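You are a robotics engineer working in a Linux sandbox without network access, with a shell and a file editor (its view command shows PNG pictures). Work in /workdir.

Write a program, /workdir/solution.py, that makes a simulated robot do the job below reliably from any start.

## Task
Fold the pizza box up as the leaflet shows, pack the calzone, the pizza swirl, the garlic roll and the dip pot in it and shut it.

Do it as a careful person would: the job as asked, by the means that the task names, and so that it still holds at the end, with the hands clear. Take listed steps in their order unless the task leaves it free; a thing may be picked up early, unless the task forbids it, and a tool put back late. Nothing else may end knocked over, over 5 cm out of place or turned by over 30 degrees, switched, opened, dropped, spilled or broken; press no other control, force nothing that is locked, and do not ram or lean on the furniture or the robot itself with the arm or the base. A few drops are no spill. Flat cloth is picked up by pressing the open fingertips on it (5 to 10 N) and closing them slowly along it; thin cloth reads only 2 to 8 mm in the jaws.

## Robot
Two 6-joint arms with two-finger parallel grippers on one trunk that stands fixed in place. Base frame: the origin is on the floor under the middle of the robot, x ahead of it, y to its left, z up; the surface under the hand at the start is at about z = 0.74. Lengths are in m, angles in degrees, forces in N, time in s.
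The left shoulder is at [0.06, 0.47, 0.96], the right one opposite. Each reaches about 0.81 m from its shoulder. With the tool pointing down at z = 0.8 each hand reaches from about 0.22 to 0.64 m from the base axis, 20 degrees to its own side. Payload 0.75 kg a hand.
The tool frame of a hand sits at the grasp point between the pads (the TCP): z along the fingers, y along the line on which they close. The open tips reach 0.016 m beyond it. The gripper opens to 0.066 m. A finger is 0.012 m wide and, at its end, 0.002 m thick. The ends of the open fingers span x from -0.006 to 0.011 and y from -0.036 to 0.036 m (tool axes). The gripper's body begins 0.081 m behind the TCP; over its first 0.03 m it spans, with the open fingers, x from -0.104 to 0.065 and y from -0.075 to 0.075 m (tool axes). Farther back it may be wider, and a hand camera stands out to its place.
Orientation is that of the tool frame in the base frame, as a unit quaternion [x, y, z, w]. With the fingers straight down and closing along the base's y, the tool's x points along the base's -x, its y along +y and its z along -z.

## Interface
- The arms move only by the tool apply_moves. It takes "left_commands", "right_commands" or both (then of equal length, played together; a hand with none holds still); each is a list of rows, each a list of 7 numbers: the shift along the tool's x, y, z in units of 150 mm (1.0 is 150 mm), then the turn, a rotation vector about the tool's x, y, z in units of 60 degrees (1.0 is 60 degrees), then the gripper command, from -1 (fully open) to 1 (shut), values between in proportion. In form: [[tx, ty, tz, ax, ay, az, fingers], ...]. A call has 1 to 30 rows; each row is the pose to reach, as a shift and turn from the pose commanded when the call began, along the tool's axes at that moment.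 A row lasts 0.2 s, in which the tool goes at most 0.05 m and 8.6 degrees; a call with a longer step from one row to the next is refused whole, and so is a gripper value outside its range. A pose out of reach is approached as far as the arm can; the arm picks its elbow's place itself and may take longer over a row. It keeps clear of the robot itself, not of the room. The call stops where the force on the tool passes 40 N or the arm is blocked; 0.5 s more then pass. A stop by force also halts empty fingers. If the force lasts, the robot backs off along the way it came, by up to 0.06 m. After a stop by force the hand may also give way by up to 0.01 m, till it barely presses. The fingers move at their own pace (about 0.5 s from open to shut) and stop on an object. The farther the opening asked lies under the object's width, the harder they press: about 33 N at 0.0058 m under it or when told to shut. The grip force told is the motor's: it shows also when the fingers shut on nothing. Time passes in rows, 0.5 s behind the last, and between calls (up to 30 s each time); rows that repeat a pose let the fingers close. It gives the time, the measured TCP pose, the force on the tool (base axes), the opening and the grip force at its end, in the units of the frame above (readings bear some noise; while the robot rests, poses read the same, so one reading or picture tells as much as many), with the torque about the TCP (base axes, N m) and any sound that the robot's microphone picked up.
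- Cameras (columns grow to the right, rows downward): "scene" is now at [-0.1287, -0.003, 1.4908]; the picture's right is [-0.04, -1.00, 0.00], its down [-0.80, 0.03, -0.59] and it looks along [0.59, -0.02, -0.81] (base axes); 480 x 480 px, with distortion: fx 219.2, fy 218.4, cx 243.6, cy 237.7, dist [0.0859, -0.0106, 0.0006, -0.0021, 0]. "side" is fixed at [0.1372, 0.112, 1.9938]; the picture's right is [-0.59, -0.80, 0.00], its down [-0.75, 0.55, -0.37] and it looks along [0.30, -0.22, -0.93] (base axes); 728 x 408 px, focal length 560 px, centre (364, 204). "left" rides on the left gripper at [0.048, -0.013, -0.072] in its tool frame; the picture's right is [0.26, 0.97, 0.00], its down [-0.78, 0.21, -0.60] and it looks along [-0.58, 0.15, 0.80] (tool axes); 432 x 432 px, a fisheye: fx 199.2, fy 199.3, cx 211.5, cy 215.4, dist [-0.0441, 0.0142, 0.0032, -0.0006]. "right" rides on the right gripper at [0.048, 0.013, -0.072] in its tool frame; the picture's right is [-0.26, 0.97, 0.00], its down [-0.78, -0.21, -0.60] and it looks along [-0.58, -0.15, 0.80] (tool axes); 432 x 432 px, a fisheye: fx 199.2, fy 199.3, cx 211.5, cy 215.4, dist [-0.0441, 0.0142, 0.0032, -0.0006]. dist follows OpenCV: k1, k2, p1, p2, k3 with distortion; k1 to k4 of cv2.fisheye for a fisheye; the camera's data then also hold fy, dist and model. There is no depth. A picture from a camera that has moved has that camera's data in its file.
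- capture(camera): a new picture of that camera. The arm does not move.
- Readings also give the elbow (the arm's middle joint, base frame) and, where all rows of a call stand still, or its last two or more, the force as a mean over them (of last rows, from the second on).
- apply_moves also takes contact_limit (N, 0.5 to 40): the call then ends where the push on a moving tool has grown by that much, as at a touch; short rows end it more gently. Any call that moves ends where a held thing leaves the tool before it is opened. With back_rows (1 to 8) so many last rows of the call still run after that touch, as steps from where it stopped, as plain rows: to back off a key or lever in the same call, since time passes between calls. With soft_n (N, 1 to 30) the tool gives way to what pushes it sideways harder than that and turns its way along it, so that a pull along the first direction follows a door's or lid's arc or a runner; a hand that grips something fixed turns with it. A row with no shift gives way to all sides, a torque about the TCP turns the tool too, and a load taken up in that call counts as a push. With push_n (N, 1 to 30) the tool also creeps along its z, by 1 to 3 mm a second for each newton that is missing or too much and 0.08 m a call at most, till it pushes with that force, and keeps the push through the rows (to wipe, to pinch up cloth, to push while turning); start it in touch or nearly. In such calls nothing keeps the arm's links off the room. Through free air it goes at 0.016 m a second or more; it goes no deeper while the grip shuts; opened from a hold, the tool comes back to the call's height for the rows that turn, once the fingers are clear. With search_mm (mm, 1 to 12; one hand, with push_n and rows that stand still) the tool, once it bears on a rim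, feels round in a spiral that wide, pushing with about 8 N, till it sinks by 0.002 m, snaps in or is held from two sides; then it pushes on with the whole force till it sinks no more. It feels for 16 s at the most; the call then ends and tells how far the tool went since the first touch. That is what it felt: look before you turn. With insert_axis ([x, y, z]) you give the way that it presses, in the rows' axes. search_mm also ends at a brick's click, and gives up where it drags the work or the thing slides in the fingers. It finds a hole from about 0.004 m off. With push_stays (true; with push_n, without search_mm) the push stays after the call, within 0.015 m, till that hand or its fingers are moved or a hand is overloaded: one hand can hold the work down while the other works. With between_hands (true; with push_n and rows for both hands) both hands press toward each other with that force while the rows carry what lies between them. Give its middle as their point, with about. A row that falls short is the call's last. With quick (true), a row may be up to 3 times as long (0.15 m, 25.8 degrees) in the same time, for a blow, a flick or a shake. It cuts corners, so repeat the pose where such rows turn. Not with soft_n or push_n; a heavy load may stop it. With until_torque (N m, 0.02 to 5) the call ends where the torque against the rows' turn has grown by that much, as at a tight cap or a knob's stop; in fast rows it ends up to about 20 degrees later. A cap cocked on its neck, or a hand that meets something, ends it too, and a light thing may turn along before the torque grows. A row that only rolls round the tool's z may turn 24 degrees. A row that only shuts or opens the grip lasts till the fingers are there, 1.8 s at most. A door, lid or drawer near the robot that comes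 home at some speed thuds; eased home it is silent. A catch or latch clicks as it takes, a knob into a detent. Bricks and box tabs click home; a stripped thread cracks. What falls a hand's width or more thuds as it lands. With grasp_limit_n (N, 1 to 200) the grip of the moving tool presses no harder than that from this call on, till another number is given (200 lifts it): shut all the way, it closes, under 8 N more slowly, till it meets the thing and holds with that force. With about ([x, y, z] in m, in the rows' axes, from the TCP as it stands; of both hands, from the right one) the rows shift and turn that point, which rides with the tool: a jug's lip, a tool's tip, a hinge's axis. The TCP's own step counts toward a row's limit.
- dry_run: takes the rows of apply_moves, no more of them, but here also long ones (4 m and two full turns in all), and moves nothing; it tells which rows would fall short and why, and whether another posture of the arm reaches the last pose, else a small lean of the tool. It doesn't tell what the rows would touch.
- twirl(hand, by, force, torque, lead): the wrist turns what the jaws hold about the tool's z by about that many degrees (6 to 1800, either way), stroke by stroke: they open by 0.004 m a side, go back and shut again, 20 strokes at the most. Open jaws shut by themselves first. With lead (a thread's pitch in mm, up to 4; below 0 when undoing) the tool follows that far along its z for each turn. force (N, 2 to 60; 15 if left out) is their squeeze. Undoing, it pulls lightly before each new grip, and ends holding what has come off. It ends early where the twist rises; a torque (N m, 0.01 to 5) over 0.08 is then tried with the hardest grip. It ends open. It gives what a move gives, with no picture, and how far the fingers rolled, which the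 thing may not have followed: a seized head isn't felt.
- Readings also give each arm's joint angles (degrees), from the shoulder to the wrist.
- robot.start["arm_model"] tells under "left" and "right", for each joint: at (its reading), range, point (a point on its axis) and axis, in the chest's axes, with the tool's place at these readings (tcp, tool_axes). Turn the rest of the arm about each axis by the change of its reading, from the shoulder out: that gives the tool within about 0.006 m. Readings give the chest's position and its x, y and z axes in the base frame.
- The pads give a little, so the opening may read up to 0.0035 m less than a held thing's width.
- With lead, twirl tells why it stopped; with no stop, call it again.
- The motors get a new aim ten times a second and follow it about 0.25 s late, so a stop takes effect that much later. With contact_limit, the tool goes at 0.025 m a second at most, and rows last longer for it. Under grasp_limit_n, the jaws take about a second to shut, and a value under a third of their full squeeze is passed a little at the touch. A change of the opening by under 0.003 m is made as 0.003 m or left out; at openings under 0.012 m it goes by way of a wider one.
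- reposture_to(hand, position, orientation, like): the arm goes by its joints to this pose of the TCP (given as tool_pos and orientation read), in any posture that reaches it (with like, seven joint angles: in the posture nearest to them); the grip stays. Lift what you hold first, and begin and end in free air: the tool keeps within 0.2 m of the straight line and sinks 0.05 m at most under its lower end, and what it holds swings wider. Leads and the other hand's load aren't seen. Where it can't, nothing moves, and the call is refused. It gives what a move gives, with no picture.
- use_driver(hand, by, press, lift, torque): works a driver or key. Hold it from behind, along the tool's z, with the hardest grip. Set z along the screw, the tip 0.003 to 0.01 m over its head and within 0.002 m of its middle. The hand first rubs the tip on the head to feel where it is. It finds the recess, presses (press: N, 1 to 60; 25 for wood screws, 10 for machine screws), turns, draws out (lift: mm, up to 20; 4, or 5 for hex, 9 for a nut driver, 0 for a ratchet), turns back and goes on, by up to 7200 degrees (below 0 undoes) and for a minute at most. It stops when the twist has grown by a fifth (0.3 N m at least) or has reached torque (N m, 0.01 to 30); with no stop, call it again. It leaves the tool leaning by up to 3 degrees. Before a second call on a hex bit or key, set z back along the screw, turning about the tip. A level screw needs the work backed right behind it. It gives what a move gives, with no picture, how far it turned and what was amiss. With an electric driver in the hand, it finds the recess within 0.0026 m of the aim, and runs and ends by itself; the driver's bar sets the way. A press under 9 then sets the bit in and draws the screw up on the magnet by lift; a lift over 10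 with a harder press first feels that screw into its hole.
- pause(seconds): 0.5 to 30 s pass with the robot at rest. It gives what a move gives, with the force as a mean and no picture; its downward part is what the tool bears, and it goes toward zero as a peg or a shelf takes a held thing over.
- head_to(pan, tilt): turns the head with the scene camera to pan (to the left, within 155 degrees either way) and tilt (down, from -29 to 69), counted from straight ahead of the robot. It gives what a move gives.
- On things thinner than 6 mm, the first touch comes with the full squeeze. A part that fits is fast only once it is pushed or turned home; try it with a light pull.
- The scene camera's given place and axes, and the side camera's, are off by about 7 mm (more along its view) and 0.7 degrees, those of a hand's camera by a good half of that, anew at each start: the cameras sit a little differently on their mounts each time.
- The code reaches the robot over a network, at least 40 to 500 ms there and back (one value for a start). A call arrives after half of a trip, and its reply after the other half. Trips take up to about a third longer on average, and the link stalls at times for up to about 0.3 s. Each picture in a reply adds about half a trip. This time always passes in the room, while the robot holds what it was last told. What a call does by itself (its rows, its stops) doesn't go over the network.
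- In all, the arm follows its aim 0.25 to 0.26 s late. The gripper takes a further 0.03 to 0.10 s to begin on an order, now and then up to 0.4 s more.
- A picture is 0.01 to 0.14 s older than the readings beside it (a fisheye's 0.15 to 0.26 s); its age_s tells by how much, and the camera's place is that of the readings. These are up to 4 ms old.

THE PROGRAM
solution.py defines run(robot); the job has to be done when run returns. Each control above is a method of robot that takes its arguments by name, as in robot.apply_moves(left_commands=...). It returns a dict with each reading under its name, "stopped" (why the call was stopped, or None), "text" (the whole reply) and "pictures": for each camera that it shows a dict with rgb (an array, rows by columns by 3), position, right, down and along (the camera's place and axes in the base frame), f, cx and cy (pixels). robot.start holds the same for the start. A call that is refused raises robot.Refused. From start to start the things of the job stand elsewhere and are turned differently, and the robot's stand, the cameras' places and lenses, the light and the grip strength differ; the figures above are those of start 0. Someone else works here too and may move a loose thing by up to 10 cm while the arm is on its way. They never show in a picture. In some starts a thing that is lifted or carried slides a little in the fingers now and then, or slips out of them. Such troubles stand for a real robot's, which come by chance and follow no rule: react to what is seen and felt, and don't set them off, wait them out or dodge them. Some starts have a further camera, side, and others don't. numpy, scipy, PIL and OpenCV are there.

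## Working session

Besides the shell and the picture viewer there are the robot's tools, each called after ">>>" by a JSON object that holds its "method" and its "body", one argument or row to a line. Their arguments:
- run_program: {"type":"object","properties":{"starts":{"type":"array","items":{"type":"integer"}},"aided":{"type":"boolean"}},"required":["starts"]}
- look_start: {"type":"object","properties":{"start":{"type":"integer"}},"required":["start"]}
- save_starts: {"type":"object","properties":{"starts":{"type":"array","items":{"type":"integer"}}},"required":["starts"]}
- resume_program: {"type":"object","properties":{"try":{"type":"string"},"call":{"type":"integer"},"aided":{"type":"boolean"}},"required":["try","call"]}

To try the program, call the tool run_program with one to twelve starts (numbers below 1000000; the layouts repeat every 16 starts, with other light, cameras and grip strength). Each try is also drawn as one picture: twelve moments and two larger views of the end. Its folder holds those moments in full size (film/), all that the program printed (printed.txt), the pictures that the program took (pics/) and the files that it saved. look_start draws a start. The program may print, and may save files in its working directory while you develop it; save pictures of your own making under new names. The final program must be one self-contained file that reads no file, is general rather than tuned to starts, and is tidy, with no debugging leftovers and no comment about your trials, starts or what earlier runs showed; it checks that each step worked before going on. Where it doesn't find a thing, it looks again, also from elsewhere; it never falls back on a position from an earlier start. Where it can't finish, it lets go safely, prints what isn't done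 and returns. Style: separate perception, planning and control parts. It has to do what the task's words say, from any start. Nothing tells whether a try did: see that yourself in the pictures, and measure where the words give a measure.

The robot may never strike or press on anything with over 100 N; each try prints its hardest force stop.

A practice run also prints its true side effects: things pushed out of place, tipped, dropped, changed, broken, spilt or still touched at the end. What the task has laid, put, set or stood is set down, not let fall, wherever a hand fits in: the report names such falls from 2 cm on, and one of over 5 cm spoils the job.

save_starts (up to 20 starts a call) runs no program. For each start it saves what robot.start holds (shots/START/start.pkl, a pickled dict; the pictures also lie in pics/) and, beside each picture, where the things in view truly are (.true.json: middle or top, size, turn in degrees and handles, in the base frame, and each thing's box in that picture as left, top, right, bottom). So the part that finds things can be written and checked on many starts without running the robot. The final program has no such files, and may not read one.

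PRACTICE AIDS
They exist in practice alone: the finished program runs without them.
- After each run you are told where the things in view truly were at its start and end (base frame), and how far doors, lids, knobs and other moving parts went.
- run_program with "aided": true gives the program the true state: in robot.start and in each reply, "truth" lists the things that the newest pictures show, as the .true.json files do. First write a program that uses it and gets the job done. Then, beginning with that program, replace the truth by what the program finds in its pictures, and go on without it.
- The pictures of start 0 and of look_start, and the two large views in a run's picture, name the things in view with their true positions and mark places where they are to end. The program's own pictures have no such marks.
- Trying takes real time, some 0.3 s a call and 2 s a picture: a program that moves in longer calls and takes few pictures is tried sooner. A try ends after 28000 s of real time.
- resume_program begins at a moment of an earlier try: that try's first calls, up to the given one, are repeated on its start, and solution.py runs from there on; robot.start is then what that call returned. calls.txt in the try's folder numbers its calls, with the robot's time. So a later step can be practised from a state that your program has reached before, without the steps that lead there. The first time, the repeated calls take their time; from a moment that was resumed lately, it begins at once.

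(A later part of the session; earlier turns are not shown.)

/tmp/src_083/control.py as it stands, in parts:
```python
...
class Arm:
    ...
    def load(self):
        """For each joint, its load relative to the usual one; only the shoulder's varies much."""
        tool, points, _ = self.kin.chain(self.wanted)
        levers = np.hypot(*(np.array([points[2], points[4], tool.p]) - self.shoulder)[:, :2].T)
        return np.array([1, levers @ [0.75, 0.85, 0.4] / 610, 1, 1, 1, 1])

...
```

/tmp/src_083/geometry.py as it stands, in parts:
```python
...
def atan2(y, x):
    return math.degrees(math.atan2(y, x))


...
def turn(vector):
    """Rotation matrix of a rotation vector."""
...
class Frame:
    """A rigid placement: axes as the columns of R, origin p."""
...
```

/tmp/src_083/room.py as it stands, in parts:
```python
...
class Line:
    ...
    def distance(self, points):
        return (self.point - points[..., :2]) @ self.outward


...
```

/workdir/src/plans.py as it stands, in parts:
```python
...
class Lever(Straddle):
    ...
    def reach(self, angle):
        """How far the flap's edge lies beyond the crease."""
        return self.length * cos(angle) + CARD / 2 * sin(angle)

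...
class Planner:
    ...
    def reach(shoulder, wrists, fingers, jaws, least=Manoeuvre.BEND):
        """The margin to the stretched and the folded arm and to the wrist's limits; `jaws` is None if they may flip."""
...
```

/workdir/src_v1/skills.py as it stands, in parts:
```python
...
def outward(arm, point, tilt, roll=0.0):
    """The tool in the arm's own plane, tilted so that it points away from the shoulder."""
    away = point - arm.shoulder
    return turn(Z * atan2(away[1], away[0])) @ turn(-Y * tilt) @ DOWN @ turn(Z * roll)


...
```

```bash
cd /workdir; cat > /tmp/body.py <<'E'
import pickle,sys,glob,re
sys.path.insert(0,'/workdir/src')
from harness import *
from plans import *
np.set_printoptions(precision=0,suppress=True,linewidth=200)
def rd(r,h): return Frame(Rotation.from_quat(r[h+'_orientation']).as_matrix(),1000*np.array(r[h+'_tool_pos']))
D=[]
for f in sorted(glob.glob('/workdir/runs/0[78]*/log.pkl')):
    try: L=pickle.load(open(f,'rb'))
    except Exception: continue
    C=None; h='right'
    for c,n,k,r in L:
        if h+'_tool_pos' not in r: continue
        if C is None: C=rd(r,h)
        if n=='reposture_to' and k['hand']==h: C=Frame(Rotation.from_quat(k['orientation']).as_matrix(),1000*np.array(k['position']))
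        if h+'_commands' in k:
            W=np.array(k[h+'_commands']); F=[C@Frame(turn(60*w[3:6]),150*w[:3]) for w in W]
            m=re.search(r"right hand out of reach.*row (\d+) \(row \d+: (.*?); short by ([\d.]+) m and ([\d.]+)",r['text'])
            last=int(m[1]) if m else len(W)
            if not r.get('stopped'):
                for i in range(last):
                    hit=bool(m and i==last-1 and 'body' in m[2])
                    if F[i].p[0]<330 or hit: D.append((f.split('/')[-2],c,i,F[i],(1-W[i,6])*33,hit,1000*float(m[3]) if hit else 0,1000*r[h+'_grip_width'],r[h+'_joint angles']))
            C=rd(r,h) if r.get('stopped') else F[last-1]
pickle.dump(D,open('/tmp/body.pkl','wb'))
for d in D:
    if d[5]: print(d[0],d[1],d[2],d[3].p,'y',100*d[3].R[:,1],'z',100*d[3].R[:,2],'w %.0f/%.0f'%(d[4],d[7]),'short',d[6])
print(len(D))
E
python /tmp/body.py | cut -c1-130 | tail -70
```

```text
074_start10 166 2 [ 243. -349.  748.] y [-100.   -6.   -3.] z [   3.   -0. -100.] w 66/66 short 11.0
074_start10 167 0 [ 238. -352.  745.] y [-100.   -6.   -1.] z [   1.   -1. -100.] w 40/57 short 6.0
074_start10 180 0 [ 251. -343.  761.] y [-100.   -7.   -6.] z [   6.    2. -100.] w 66/66 short 6.0
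074_start10 181 0 [ 249. -342.  757.] y [-100.   -8.   -6.] z [   6.    1. -100.] w 66/66 short 4.0
074_start10 182 0 [ 249. -342.  752.] y [-100.   -8.   -5.] z [   5.    1. -100.] w 66/66 short 5.0
074_start10 183 2 [ 242. -345.  748.] y [-100.   -7.   -3.] z [   3.   -0. -100.] w 66/66 short 8.0
074_start10 184 0 [ 238. -348.  746.] y [-100.   -7.   -1.] z [   2.   -1. -100.] w 40/43 short 6.0
074_start13 166 0 [ 246. -175.  736.] y [-99.  14.   2.] z [  -3.   -5. -100.] w 40/62 short 3.0
076_start13 296 0 [ 248. -357.  750.] y [-100.    4.   -3.] z [   3.   -1. -100.] w 32/54 short 3.0
076_start4 386 0 [ 247. -337.  749.] y [-97.  26.  -2.] z [   0.   -6. -100.] w 32/61 short 3.0
077_start13 143 2 [ 247. -178.  742.] y [-99.  11.   1.] z [  -2.   -3. -100.] w 66/66 short 4.0
077_start13 144 0 [ 242. -183.  736.] y [-99.  12.   3.] z [  -4.   -5. -100.] w 40/60 short 10.0
077_start13 218 0 [ 249. -176.  748.] y [-100.    6.    0.] z [  -0.   -2. -100.] w 40/60 short 6.0
078_start10 138 0 [ 249. -349.  761.] y [-100.   -7.   -4.] z [   4.    1. -100.] w 66/66 short 4.0
078_start10 139 0 [ 248. -349.  757.] y [-100.   -7.   -4.] z [   4.    0. -100.] w 66/66 short 4.0
078_start10 140 0 [ 248. -349.  753.] y [-100.   -7.   -4.] z [   4.    1. -100.] w 66/66 short 4.0
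078_start10 141 2 [ 240. -355.  748.] y [-100.   -6.   -1.] z [   1.   -1. -100.] w 66/66 short 10.0
078_start10 142 0 [ 236. -357.  746.] y [-100.   -5.    0.] z [  -0.   -2. -100.] w 40/48 short 4.0
078_start10 157 0 [ 252. -342.  762.] y [-100.   -8.   -6.] z [   6.    1. -100.] w 66/66 short 6.0
078_start10 158 0 [ 250. -346.  757.] y [-100.   -6.   -5.] z [   5.    1. -100.] w 66/66 short 6.0
078_start10 159 0 [ 250. -347.  754.] y [-100.   -5.   -5.] z [   5.    1. -100.] w 66/66 short 4.0
078_start10 160 2 [ 242. -352.  748.] y [-100.   -5.   -2.] z [   2.   -1. -100.] w 66/66 short 11.0
078_start10 161 0 [ 237. -355.  746.] y [-100.   -5.   -1.] z [   1.   -2. -100.] w 40/43 short 4.0
078_start10 176 0 [ 255. -345.  761.] y [-100.   -6.   -6.] z [   6.    2. -100.] w 66/66 short 6.0
078_start10 177 0 [ 254. -342.  757.] y [-100.   -6.   -6.] z [   6.    2. -100.] w 66/66 short 5.0
078_start10 179 2 [ 245. -346.  748.] y [-100.   -7.   -3.] z [   3.    0. -100.] w 66/66 short 11.0
078_start10 180 0 [ 240. -349.  746.] y [-100.   -6.   -2.] z [   2.   -1. -100.] w 40/43 short 6.0
078_start10 184 0 [ 232. -356.  744.] y [-100.   -5.    0.] z [  -0.   -2. -100.] w 40/42 short 3.0
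078_start10 195 0 [ 249. -344.  759.] y [-100.   -7.   -5.] z [   5.    1. -100.] w 66/66 short 7.0
078_start10 196 0 [ 247. -344.  755.] y [-100.   -7.   -5.] z [   5.    2. -100.] w 66/66 short 5.0
078_start10 197 0 [ 246. -344.  751.] y [-100.   -7.   -5.] z [   4.    2. -100.] w 66/66 short 4.0
078_start10 198 2 [ 240. -350.  746.] y [-100.   -6.   -2.] z [   2.   -0. -100.] w 66/66 short 8.0
078_start10 199 0 [ 236. -353.  744.] y [-100.   -6.   -1.] z [   1.   -1. -100.] w 40/51 short 6.0
078_start10 211 3 [ 247. -345.  764.] y [-100.   -7.   -5.] z [   5.    1. -100.] w 66/66 short 4.0
078_start10 214 0 [ 251. -342.  760.] y [-100.   -7.   -6.] z [   6.    2. -100.] w 66/66 short 6.0
078_start10 215 0 [ 250. -345.  755.] y [-100.   -8.   -5.] z [   5.    1. -100.] w 66/66 short 5.0
078_start10 216 0 [ 248. -347.  750.] y [-100.   -8.   -4.] z [   4.    1. -100.] w 66/66 short 5.0
078_start10 217 2 [ 243. -351.  746.] y [-100.   -6.   -3.] z [   3.   -0. -100.] w 66/66 short 9.0
078_start10 218 0 [ 238. -354.  744.] y [-100.   -5.   -1.] z [   1.   -1. -100.] w 40/42 short 6.0
078_start10 222 0 [ 230. -356.  743.] y [-100.   -6.    1.] z [  -1.   -2. -100.] w 40/49 short 5.0
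078_start10 230 3 [ 246. -346.  764.] y [-100.   -8.   -4.] z [   4.    1. -100.] w 66/66 short 4.0
078_start10 233 0 [ 253. -343.  760.] y [-100.   -7.   -6.] z [   6.    2. -100.] w 66/66 short 4.0
078_start10 234 0 [ 251. -342.  756.] y [-99.  -9.  -5.] z [   5.    1. -100.] w 66/66 short 5.0
078_start10 235 0 [ 251. -341.  752.] y [-99.  -9.  -6.] z [   5.    1. -100.] w 66/66 short 4.0
078_start10 236 2 [ 243. -346.  747.] y [-100.   -7.   -3.] z [   3.   -0. -100.] w 66/66 short 11.0
078_start10 237 0 [ 239. -349.  745.] y [-100.   -7.   -1.] z [   1.   -1. -100.] w 40/48 short 6.0
081_start13 273 1 [ 255. -167.  758.] y [-100.    3.   -7.] z [   7.    0. -100.] w 66/66 short 3.0
081_start13 311 3 [ 259. -164.  761.] y [-100.    4.   -8.] z [   8.    1. -100.] w 66/66 short 3.0
081_start13 346 0 [ 256. -169.  765.] y [-100.    4.   -8.] z [   8.    1. -100.] w 66/66 short 4.0
081_start13 381 0 [ 256. -170.  767.] y [-100.    3.   -8.] z [   8.    1. -100.] w 66/66 short 4.0
081_start13 422 1 [ 259. -175.  762.] y [-100.    4.   -8.] z [   9.    1. -100.] w 66/66 short 3.0
084_start72 255 2 [ 250. -208.  743.] y [-100.   -8.   -3.] z [   3.   -2. -100.] w 66/66 short 4.0
084_start72 256 0 [ 246. -213.  738.] y [-100.   -7.   -1.] z [   1.   -3. -100.] w 40/62 short 9.0
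084_start72 260 0 [ 243. -214.  741.] y [-100.   -7.   -1.] z [   2.   -3. -100.] w 40/61 short 5.0
084_start74 432 1 [213. -93. 787.] y [-77. -64.   1.] z [  -2.    1. -100.] w 24/24 short 10.0
084_start74 433 0 [212. -93. 778.] y [-76. -64.  -0.] z [  -0.    1. -100.] w 24/24 short 10.0
084_start74 434 0 [212. -94. 769.] y [-77. -64.  -0.] z [   0.    1. -100.] w 24/24 short 9.0
084_start74 494 0 [ 212. -300.  840.] y [-99.  12.   0.] z [ -2. -15. -99.] w 45/45 short 15.0
084_start74 502 0 [ 210. -300.  839.] y [-99.  12.   0.] z [ -2. -15. -99.] w 45/46 short 16.0
084_start74 510 0 [ 209. -300.  839.] y [-99.  12.   0.] z [ -2. -15. -99.] w 46/46 short 15.0
085_start74 397 0 [ 210. -100.  799.] y [-81. -59.   0.] z [  -1.    2. -100.] w 24/24 short 4.0
085_start90 262 4 [ 234. -371.  768.] y [-100.    8.   -4.] z [   4.   -0. -100.] w 66/66 short 22.0
085_start90 263 0 [ 228. -370.  747.] y [-100.    8.   -5.] z [   5.    0. -100.] w 66/66 short 22.0
085_start90 264 0 [ 219. -369.  727.] y [-100.    9.   -4.] z [   4.    2. -100.] w 66/66 short 22.0
085_start90 266 1 [ 206. -370.  713.] y [-100.    9.   -4.] z [   5.    5. -100.] w 66/66 short 26.0
085_start90 267 0 [ 188. -370.  683.] y [-99.  13.  -2.] z [   3.    9. -100.] w 66/66 short 37.0
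085_start90 287 3 [ 236. -372.  790.] y [-100.    6.   -4.] z [   4.   -0. -100.] w 66/66 short 13.0
085_start90 301 3 [ 238. -371.  789.] y [-100.    6.   -5.] z [   5.   -0. -100.] w 66/66 short 8.0
085_start90 315 3 [ 239. -370.  791.] y [-100.    6.   -5.] z [   5.    0. -100.] w 66/66 short 5.0
46366
```

```bash
cd /workdir; cat dev/data.py | head -30; python - <<'E'
import sys; sys.path.insert(0,'/workdir/dev')
from data import *
import glob
for r in sorted(glob.glob('/workdir/runs/08[2345]*')):
    r=r.split('/')[-1]
    for d in load(r,'room'):
        R=d[2]; L=pickle.load(open(f'/workdir/runs/{r}/log.pkl','rb'))
        T=[t for c,n,k,x in L[:200] for t in x.get('truth') or [] if 'leaflet' in t['name']]
        s=''
        if T:
            t=T[0]; p=1000*np.array(t['centre']); s='true d %.0f yaw %.0f size %s'%(R.leaflet.distance(p),t['yaw']+90,t.get('size'))
        print(r,int(r.split('start')[1])%16,'near %.0f'%R.near.point[0],'right %.0f'%R.right.point[1],'leaf',R.leaflet.point.round(),'%.0f'%atan2(*R.leaflet.outward[::-1]),s)
E
```

```text
import sys,pickle,glob; sys.path.insert(0,'/workdir/src')
from devjob import *
from PIL import Image, ImageDraw
def load(run,kind=None):
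    out=[]
    with open(f'/workdir/runs/{run}/data.pkl','rb') as f:
        while True:
            try: out.append(pickle.load(f))
            except EOFError: break
    return [d for d in out if kind in(None,d[0])]
def overlay(view,box,scale=1.5,panels=PANELS,label='',colour=(255,0,0),box2=None):
    im=Image.fromarray(np.uint8(view.rgb)); im=im.resize((int(im.width*scale),int(im.height*scale)),Image.LANCZOS); d=ImageDraw.Draw(im)
    for b,c in((box2,(0,200,0)),(box,colour)):
        if b is None: continue
        e=Edges(b,view); p=(view.project(e.points(b))+.5)*scale-.5
        for (x,y),cut in zip(p,e.either==0): d.point((x,y),fill=c if cut else (0,80,255)); d.point((x+1,y),fill=c if cut else (0,80,255))
    d.text((3,3),label,fill=(255,255,0)); return im
def sheet(ims,out,cols=3):
    w,h=ims[0].size; W=Image.new('RGB',(w*cols,h*((len(ims)+cols-1)//cols)))
    for k,im in enumerate(ims): W.paste(im,((k%cols)*w,(k//cols)*h))
    W.save(out)
082_start13 13 near 218 right -538 leaf [ 511. -234.] 0 true d -92 yaw 1 size [0.42, 0.193, 0.265]
082_start14 14 near 280 right -494 leaf [732. -82.] -4 true d -89 yaw -3 size [0.42, 0.193, 0.265]
082_start4 4 near 224 right -539 leaf [ 598. -151.] -2 true d -89 yaw -2 size [0.42, 0.193, 0.265]
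083_start49 1 near 218 right -590 leaf [ 625. -226.] -8 true d -94 yaw -7 size [0.42, 0.193, 0.265]
083_start51 3 near 220 right -588 leaf [ 597. -167.] -18 true d -93 yaw -17 size [0.42, 0.193, 0.265]
083_start52 4 near 219 right -535 leaf [ 599. -150.] -2 true d -88 yaw -2 size [0.42, 0.193, 0.265]
083_start54 6 near 276 right -531 leaf [680. -44.] -6 true d -97 yaw -7 size [0.42, 0.193, 0.265]
083_start55 7 near 229 right -584 leaf [ 639. -205.] 0 true d -91 yaw 1 size [0.42, 0.193, 0.265]
083_start57 9 near 219 right -586 leaf [ 671. -120.] 0 true d -88 yaw 0 size [0.42, 0.193, 0.265]
083_start58 10 near 221 right -638 leaf [ 502. -352.] 12 true d -116 yaw 5 size [0.42, 0.193, 0.265]
083_start59 11 near 222 right -636 leaf [ 560. -314.] 14 true d -92 yaw 13 size [0.42, 0.193, 0.265]
084_start64 0 near 278 right -638 leaf [ 691. -355.] 0 true d -90 yaw 1 size [0.42, 0.193, 0.265]
084_start66 2 near 216 right -584 leaf [ 590. -100.] 0 true d -93 yaw 0 size [0.42, 0.193, 0.265]
084_start67 3 near 219 right -588 leaf [ 599. -167.] -18 true d -90 yaw -17 size [0.42, 0.193, 0.265]
084_start69 5 near 227 right -581 leaf [ 622. -187.] 12 true d -83 yaw 12 size [0.42, 0.193, 0.265]
084_start72 8 near 219 right -636 leaf [ 506. -320.] -4 true d -93 yaw -3 size [0.42, 0.193, 0.265]
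084_start74 10 near 224 right -639 leaf [ 511. -353.] 8 true d -106 yaw 5 size [0.42, 0.193, 0.265]
084_start76 12 near 225 right -636 leaf [ 665. -227.] -16 true d -96 yaw -16 size [0.42, 0.193, 0.265]
084_start77 13 near 217 right -538 leaf [ 510. -234.] 2 true d -94 yaw 1 size [0.42, 0.193, 0.265]
084_start78 14 near 278 right -492 leaf [ 730. -110.] -4 true d -89 yaw -3 size [0.42, 0.193, 0.265]
084_start79 15 near 217 right -635 leaf [ 543. -271.] -14 true d -94 yaw -15 size [0.42, 0.193, 0.265]
085_start74 10 near 220 right -641 leaf [ 504. -322.] 10 true d -108 yaw 5 size [0.42, 0.193, 0.265]
085_start79 15 near 217 right -635 leaf [ 543. -271.] -14 true d -94 yaw -15 size [0.42, 0.193, 0.265]
085_start81 1 near 217 right -589 leaf [ 624. -225.] -8 true d -94 yaw -7 size [0.42, 0.193, 0.265]
085_start83 3 near 220 right -588 leaf [ 600. -167.] -18 true d -89 yaw -17 size [0.42, 0.193, 0.265]
085_start84 4 near 225 right -539 leaf [ 599. -151.] -2 true d -89 yaw -2 size [0.42, 0.193, 0.265]
085_start86 6 near 278 right -531 leaf [679. -44.] -6 true d -97 yaw -7 size [0.42, 0.193, 0.265]
085_start87 7 near 228 right -584 leaf [ 638. -205.] 2 true d -92 yaw 1 size [0.42, 0.193, 0.265]
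085_start89 9 near 218 right -585 leaf [ 667. -119.] 0 true d -92 yaw 0 size [0.42, 0.193, 0.265]
085_start90 10 near 223 right -639 leaf [ 492. -353.] 18 true d -125 yaw 5 size [0.42, 0.193, 0.265]
085_start91 11 near 223 right -632 leaf [ 567. -343.] 14 true d -93 yaw 13 size [0.42, 0.193, 0.265]
```

```bash
cd /workdir; wc -l src/*.py; cat src/room.py
```

```text
    13 src/aided.py
   117 src/box.py
    79 src/calib.py
   242 src/control.py
    68 src/devjob.py
    22 src/exp.py
    38 src/exp2.py
    37 src/exp3.py
   116 src/food.py
   140 src/geometry.py
    39 src/harness.py
   696 src/job.py
   587 src/plans.py
   108 src/room.py
   307 src/vision.py
  2609 total
from calib import *

# ---------------------------------------------------------------------------
# Perception: the free part of the table
# ---------------------------------------------------------------------------

BOARD_TOP = 10.0
PLATFORM_EDGE, PLATFORM_TOP = 186.0, 110.0


@dataclass
class Line:
    """A line on the table; distances are positive on the side away from which `outward` points."""

    point: np.ndarray
    outward: np.ndarray

    def distance(self, points):
        return (self.point - points[..., :2]) @ self.outward


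@dataclass
class Room:
    """The lines that bound the free part of the table, and the board's middle and long axis."""

    near: Line
    right: Line
    leaflet: Line
    board: Line
    board_frame: Frame

    def support(self, points):
        """How far points lie within the table's edges."""
        return np.minimum(self.near.distance(points), self.right.distance(points))

    def on_board(self, points):
        return (np.abs(self.board_frame.inverse()(points)[..., :2]) < [180, 72]).all(-1)

    def surroundings(self, points):
        """How far points stay from the robot's platform, which overhangs the table, and from what lies behind the board."""
        height = points[..., 2] - TABLE
        return np.minimum(np.maximum(points[..., 0] - PLATFORM_EDGE + 100 * (height < 15), height - PLATFORM_TOP),
                          np.maximum(self.board.distance(points) + 140, height - 66))

    def clearance(self, points):
        """How far points stay from the surroundings, the leaflet and the board with the food."""
        height = points[..., 2] - TABLE
        return np.minimum.reduce([self.surroundings(points), np.maximum(self.board.distance(points), height - 36),
                                  np.maximum(self.leaflet.distance(points) + 0.28 * height, height - 275)])


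class TopView:
    """The table as seen from above, without the blank."""

    STEP = 3.0

    def __init__(self, view, blank):
        self.corner = np.array([150.0, -780.0])
        xs, ys = (start + self.STEP * np.arange(count) for start, count in zip(self.corner, (260, 420)))
        self.rgb, usable = view.from_above(xs, ys)
        flat = blank.frame.inverse()(np.stack(np.meshgrid(xs, ys, [TABLE], indexing="ij"), -1)[:, :, 0])
        covered = np.any([inside(panel.outline, flat) for panel in PANELS.values()], 0)
        self.white = np.median(self.rgb[covered & usable], 0)
        hidden = ~usable & (xs[:, None] > blank.frame.p[0]) & (ys > -480)
        self.free = 1.0 - cv2.dilate(np.uint8(covered | hidden), np.ones((5, 5)))
        self.slopes = np.gradient(cv2.GaussianBlur(np.log(self.rgb + 10), (0, 0), 1.0), axis=(0, 1))

    def first_line(self, start, heading, length, slides, spins, signs=(1, -1)):
        """The first straight edge of this length that is met from a point outward; sign 1 is one that brightens."""
        steps, along = np.arange(40, 480, self.STEP), np.linspace(-length / 2, length / 2, 70)
        fits = []
        for spin in spins:
            outward, sideways = turn(Z * (heading + spin))[:2, :2].T
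            across = np.max([np.tensordot(sign * outward, self.slopes, 1) for sign in signs], (0, 3))
            strength = np.maximum(across - np.abs(np.tensordot(sideways, self.slopes, 1)).mean(-1), 0) ** 2
            for slide in slides:
                middles = start + np.outer(steps, turn(Z * heading)[:2, 0]) + slide * turn(Z * heading)[:2, 1]
                pixels = ((middles[:, None] + np.outer(along, sideways) - self.corner) / self.STEP)[..., ::-1]
                weight = View.at(self.free, pixels)
                score = (View.at(strength / (strength + 0.012 ** 2), pixels) * weight).sum(1) / np.maximum(weight.sum(1), 25)
                fits += [(step, value, Line(middle, outward)) for step, value, middle in zip(steps, score, middles) if value > 0.55]
        if not fits:
            return Line(start + steps[-1] * turn(Z * heading)[:2, 0], turn(Z * heading)[:2, 0])
        nearest = min(line.distance(start) for _, _, line in fits)
        return max((fit for fit in fits if fit[2].distance(start) < nearest + 18), key=lambda fit: fit[1])[2]

    def board(self, within):
        """The frame of the wooden board: x along it, away from the robot."""
        tint = np.log((self.rgb + 10) / (self.white + 10))
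        wood = cv2.morphologyEx(np.uint8(tint[..., 0] - tint[..., 2] > 0.42), cv2.MORPH_OPEN, np.ones((3, 3)))
        count, labels = cv2.connectedComponents(wood)
        patches = [self.corner + self.STEP * np.argwhere(labels == label) for label in range(1, count)]
        patches = [patch[within(patch) > 0] for patch in patches]
        patch = max(patches, key=len, default=[])
        if len(patch) < 1200:
            raise Failure("the board with the food is not in sight")
        middle, size, angle = cv2.minAreaRect(np.float32(patch))
        yaw = (angle + 90 * (size[1] > size[0]) + 90) % 180 - 90
        return Frame(turn(Z * yaw), [*middle, TABLE + BOARD_TOP])


def survey(view, blank):
    top, middle = TopView(view, blank), blank.frame.p[:2]
    near = top.first_line(middle, 180, 800, [0], [-1.5, 0, 1.5])
    leaflet = top.first_line(middle, 0, 380, np.arange(-240, 241, 30), np.arange(-20, 21, 2), [1])
    right = top.first_line(near.point + [160, 0], -90, 280, [0], [-1.5, 0, 1.5])
    frame = top.board(lambda points: np.minimum(near.distance(points), right.distance(points)))
    return Room(near, right, leaflet, Line(frame([0, -57.5, 0])[:2], frame.R[:2, 1]), frame)
```

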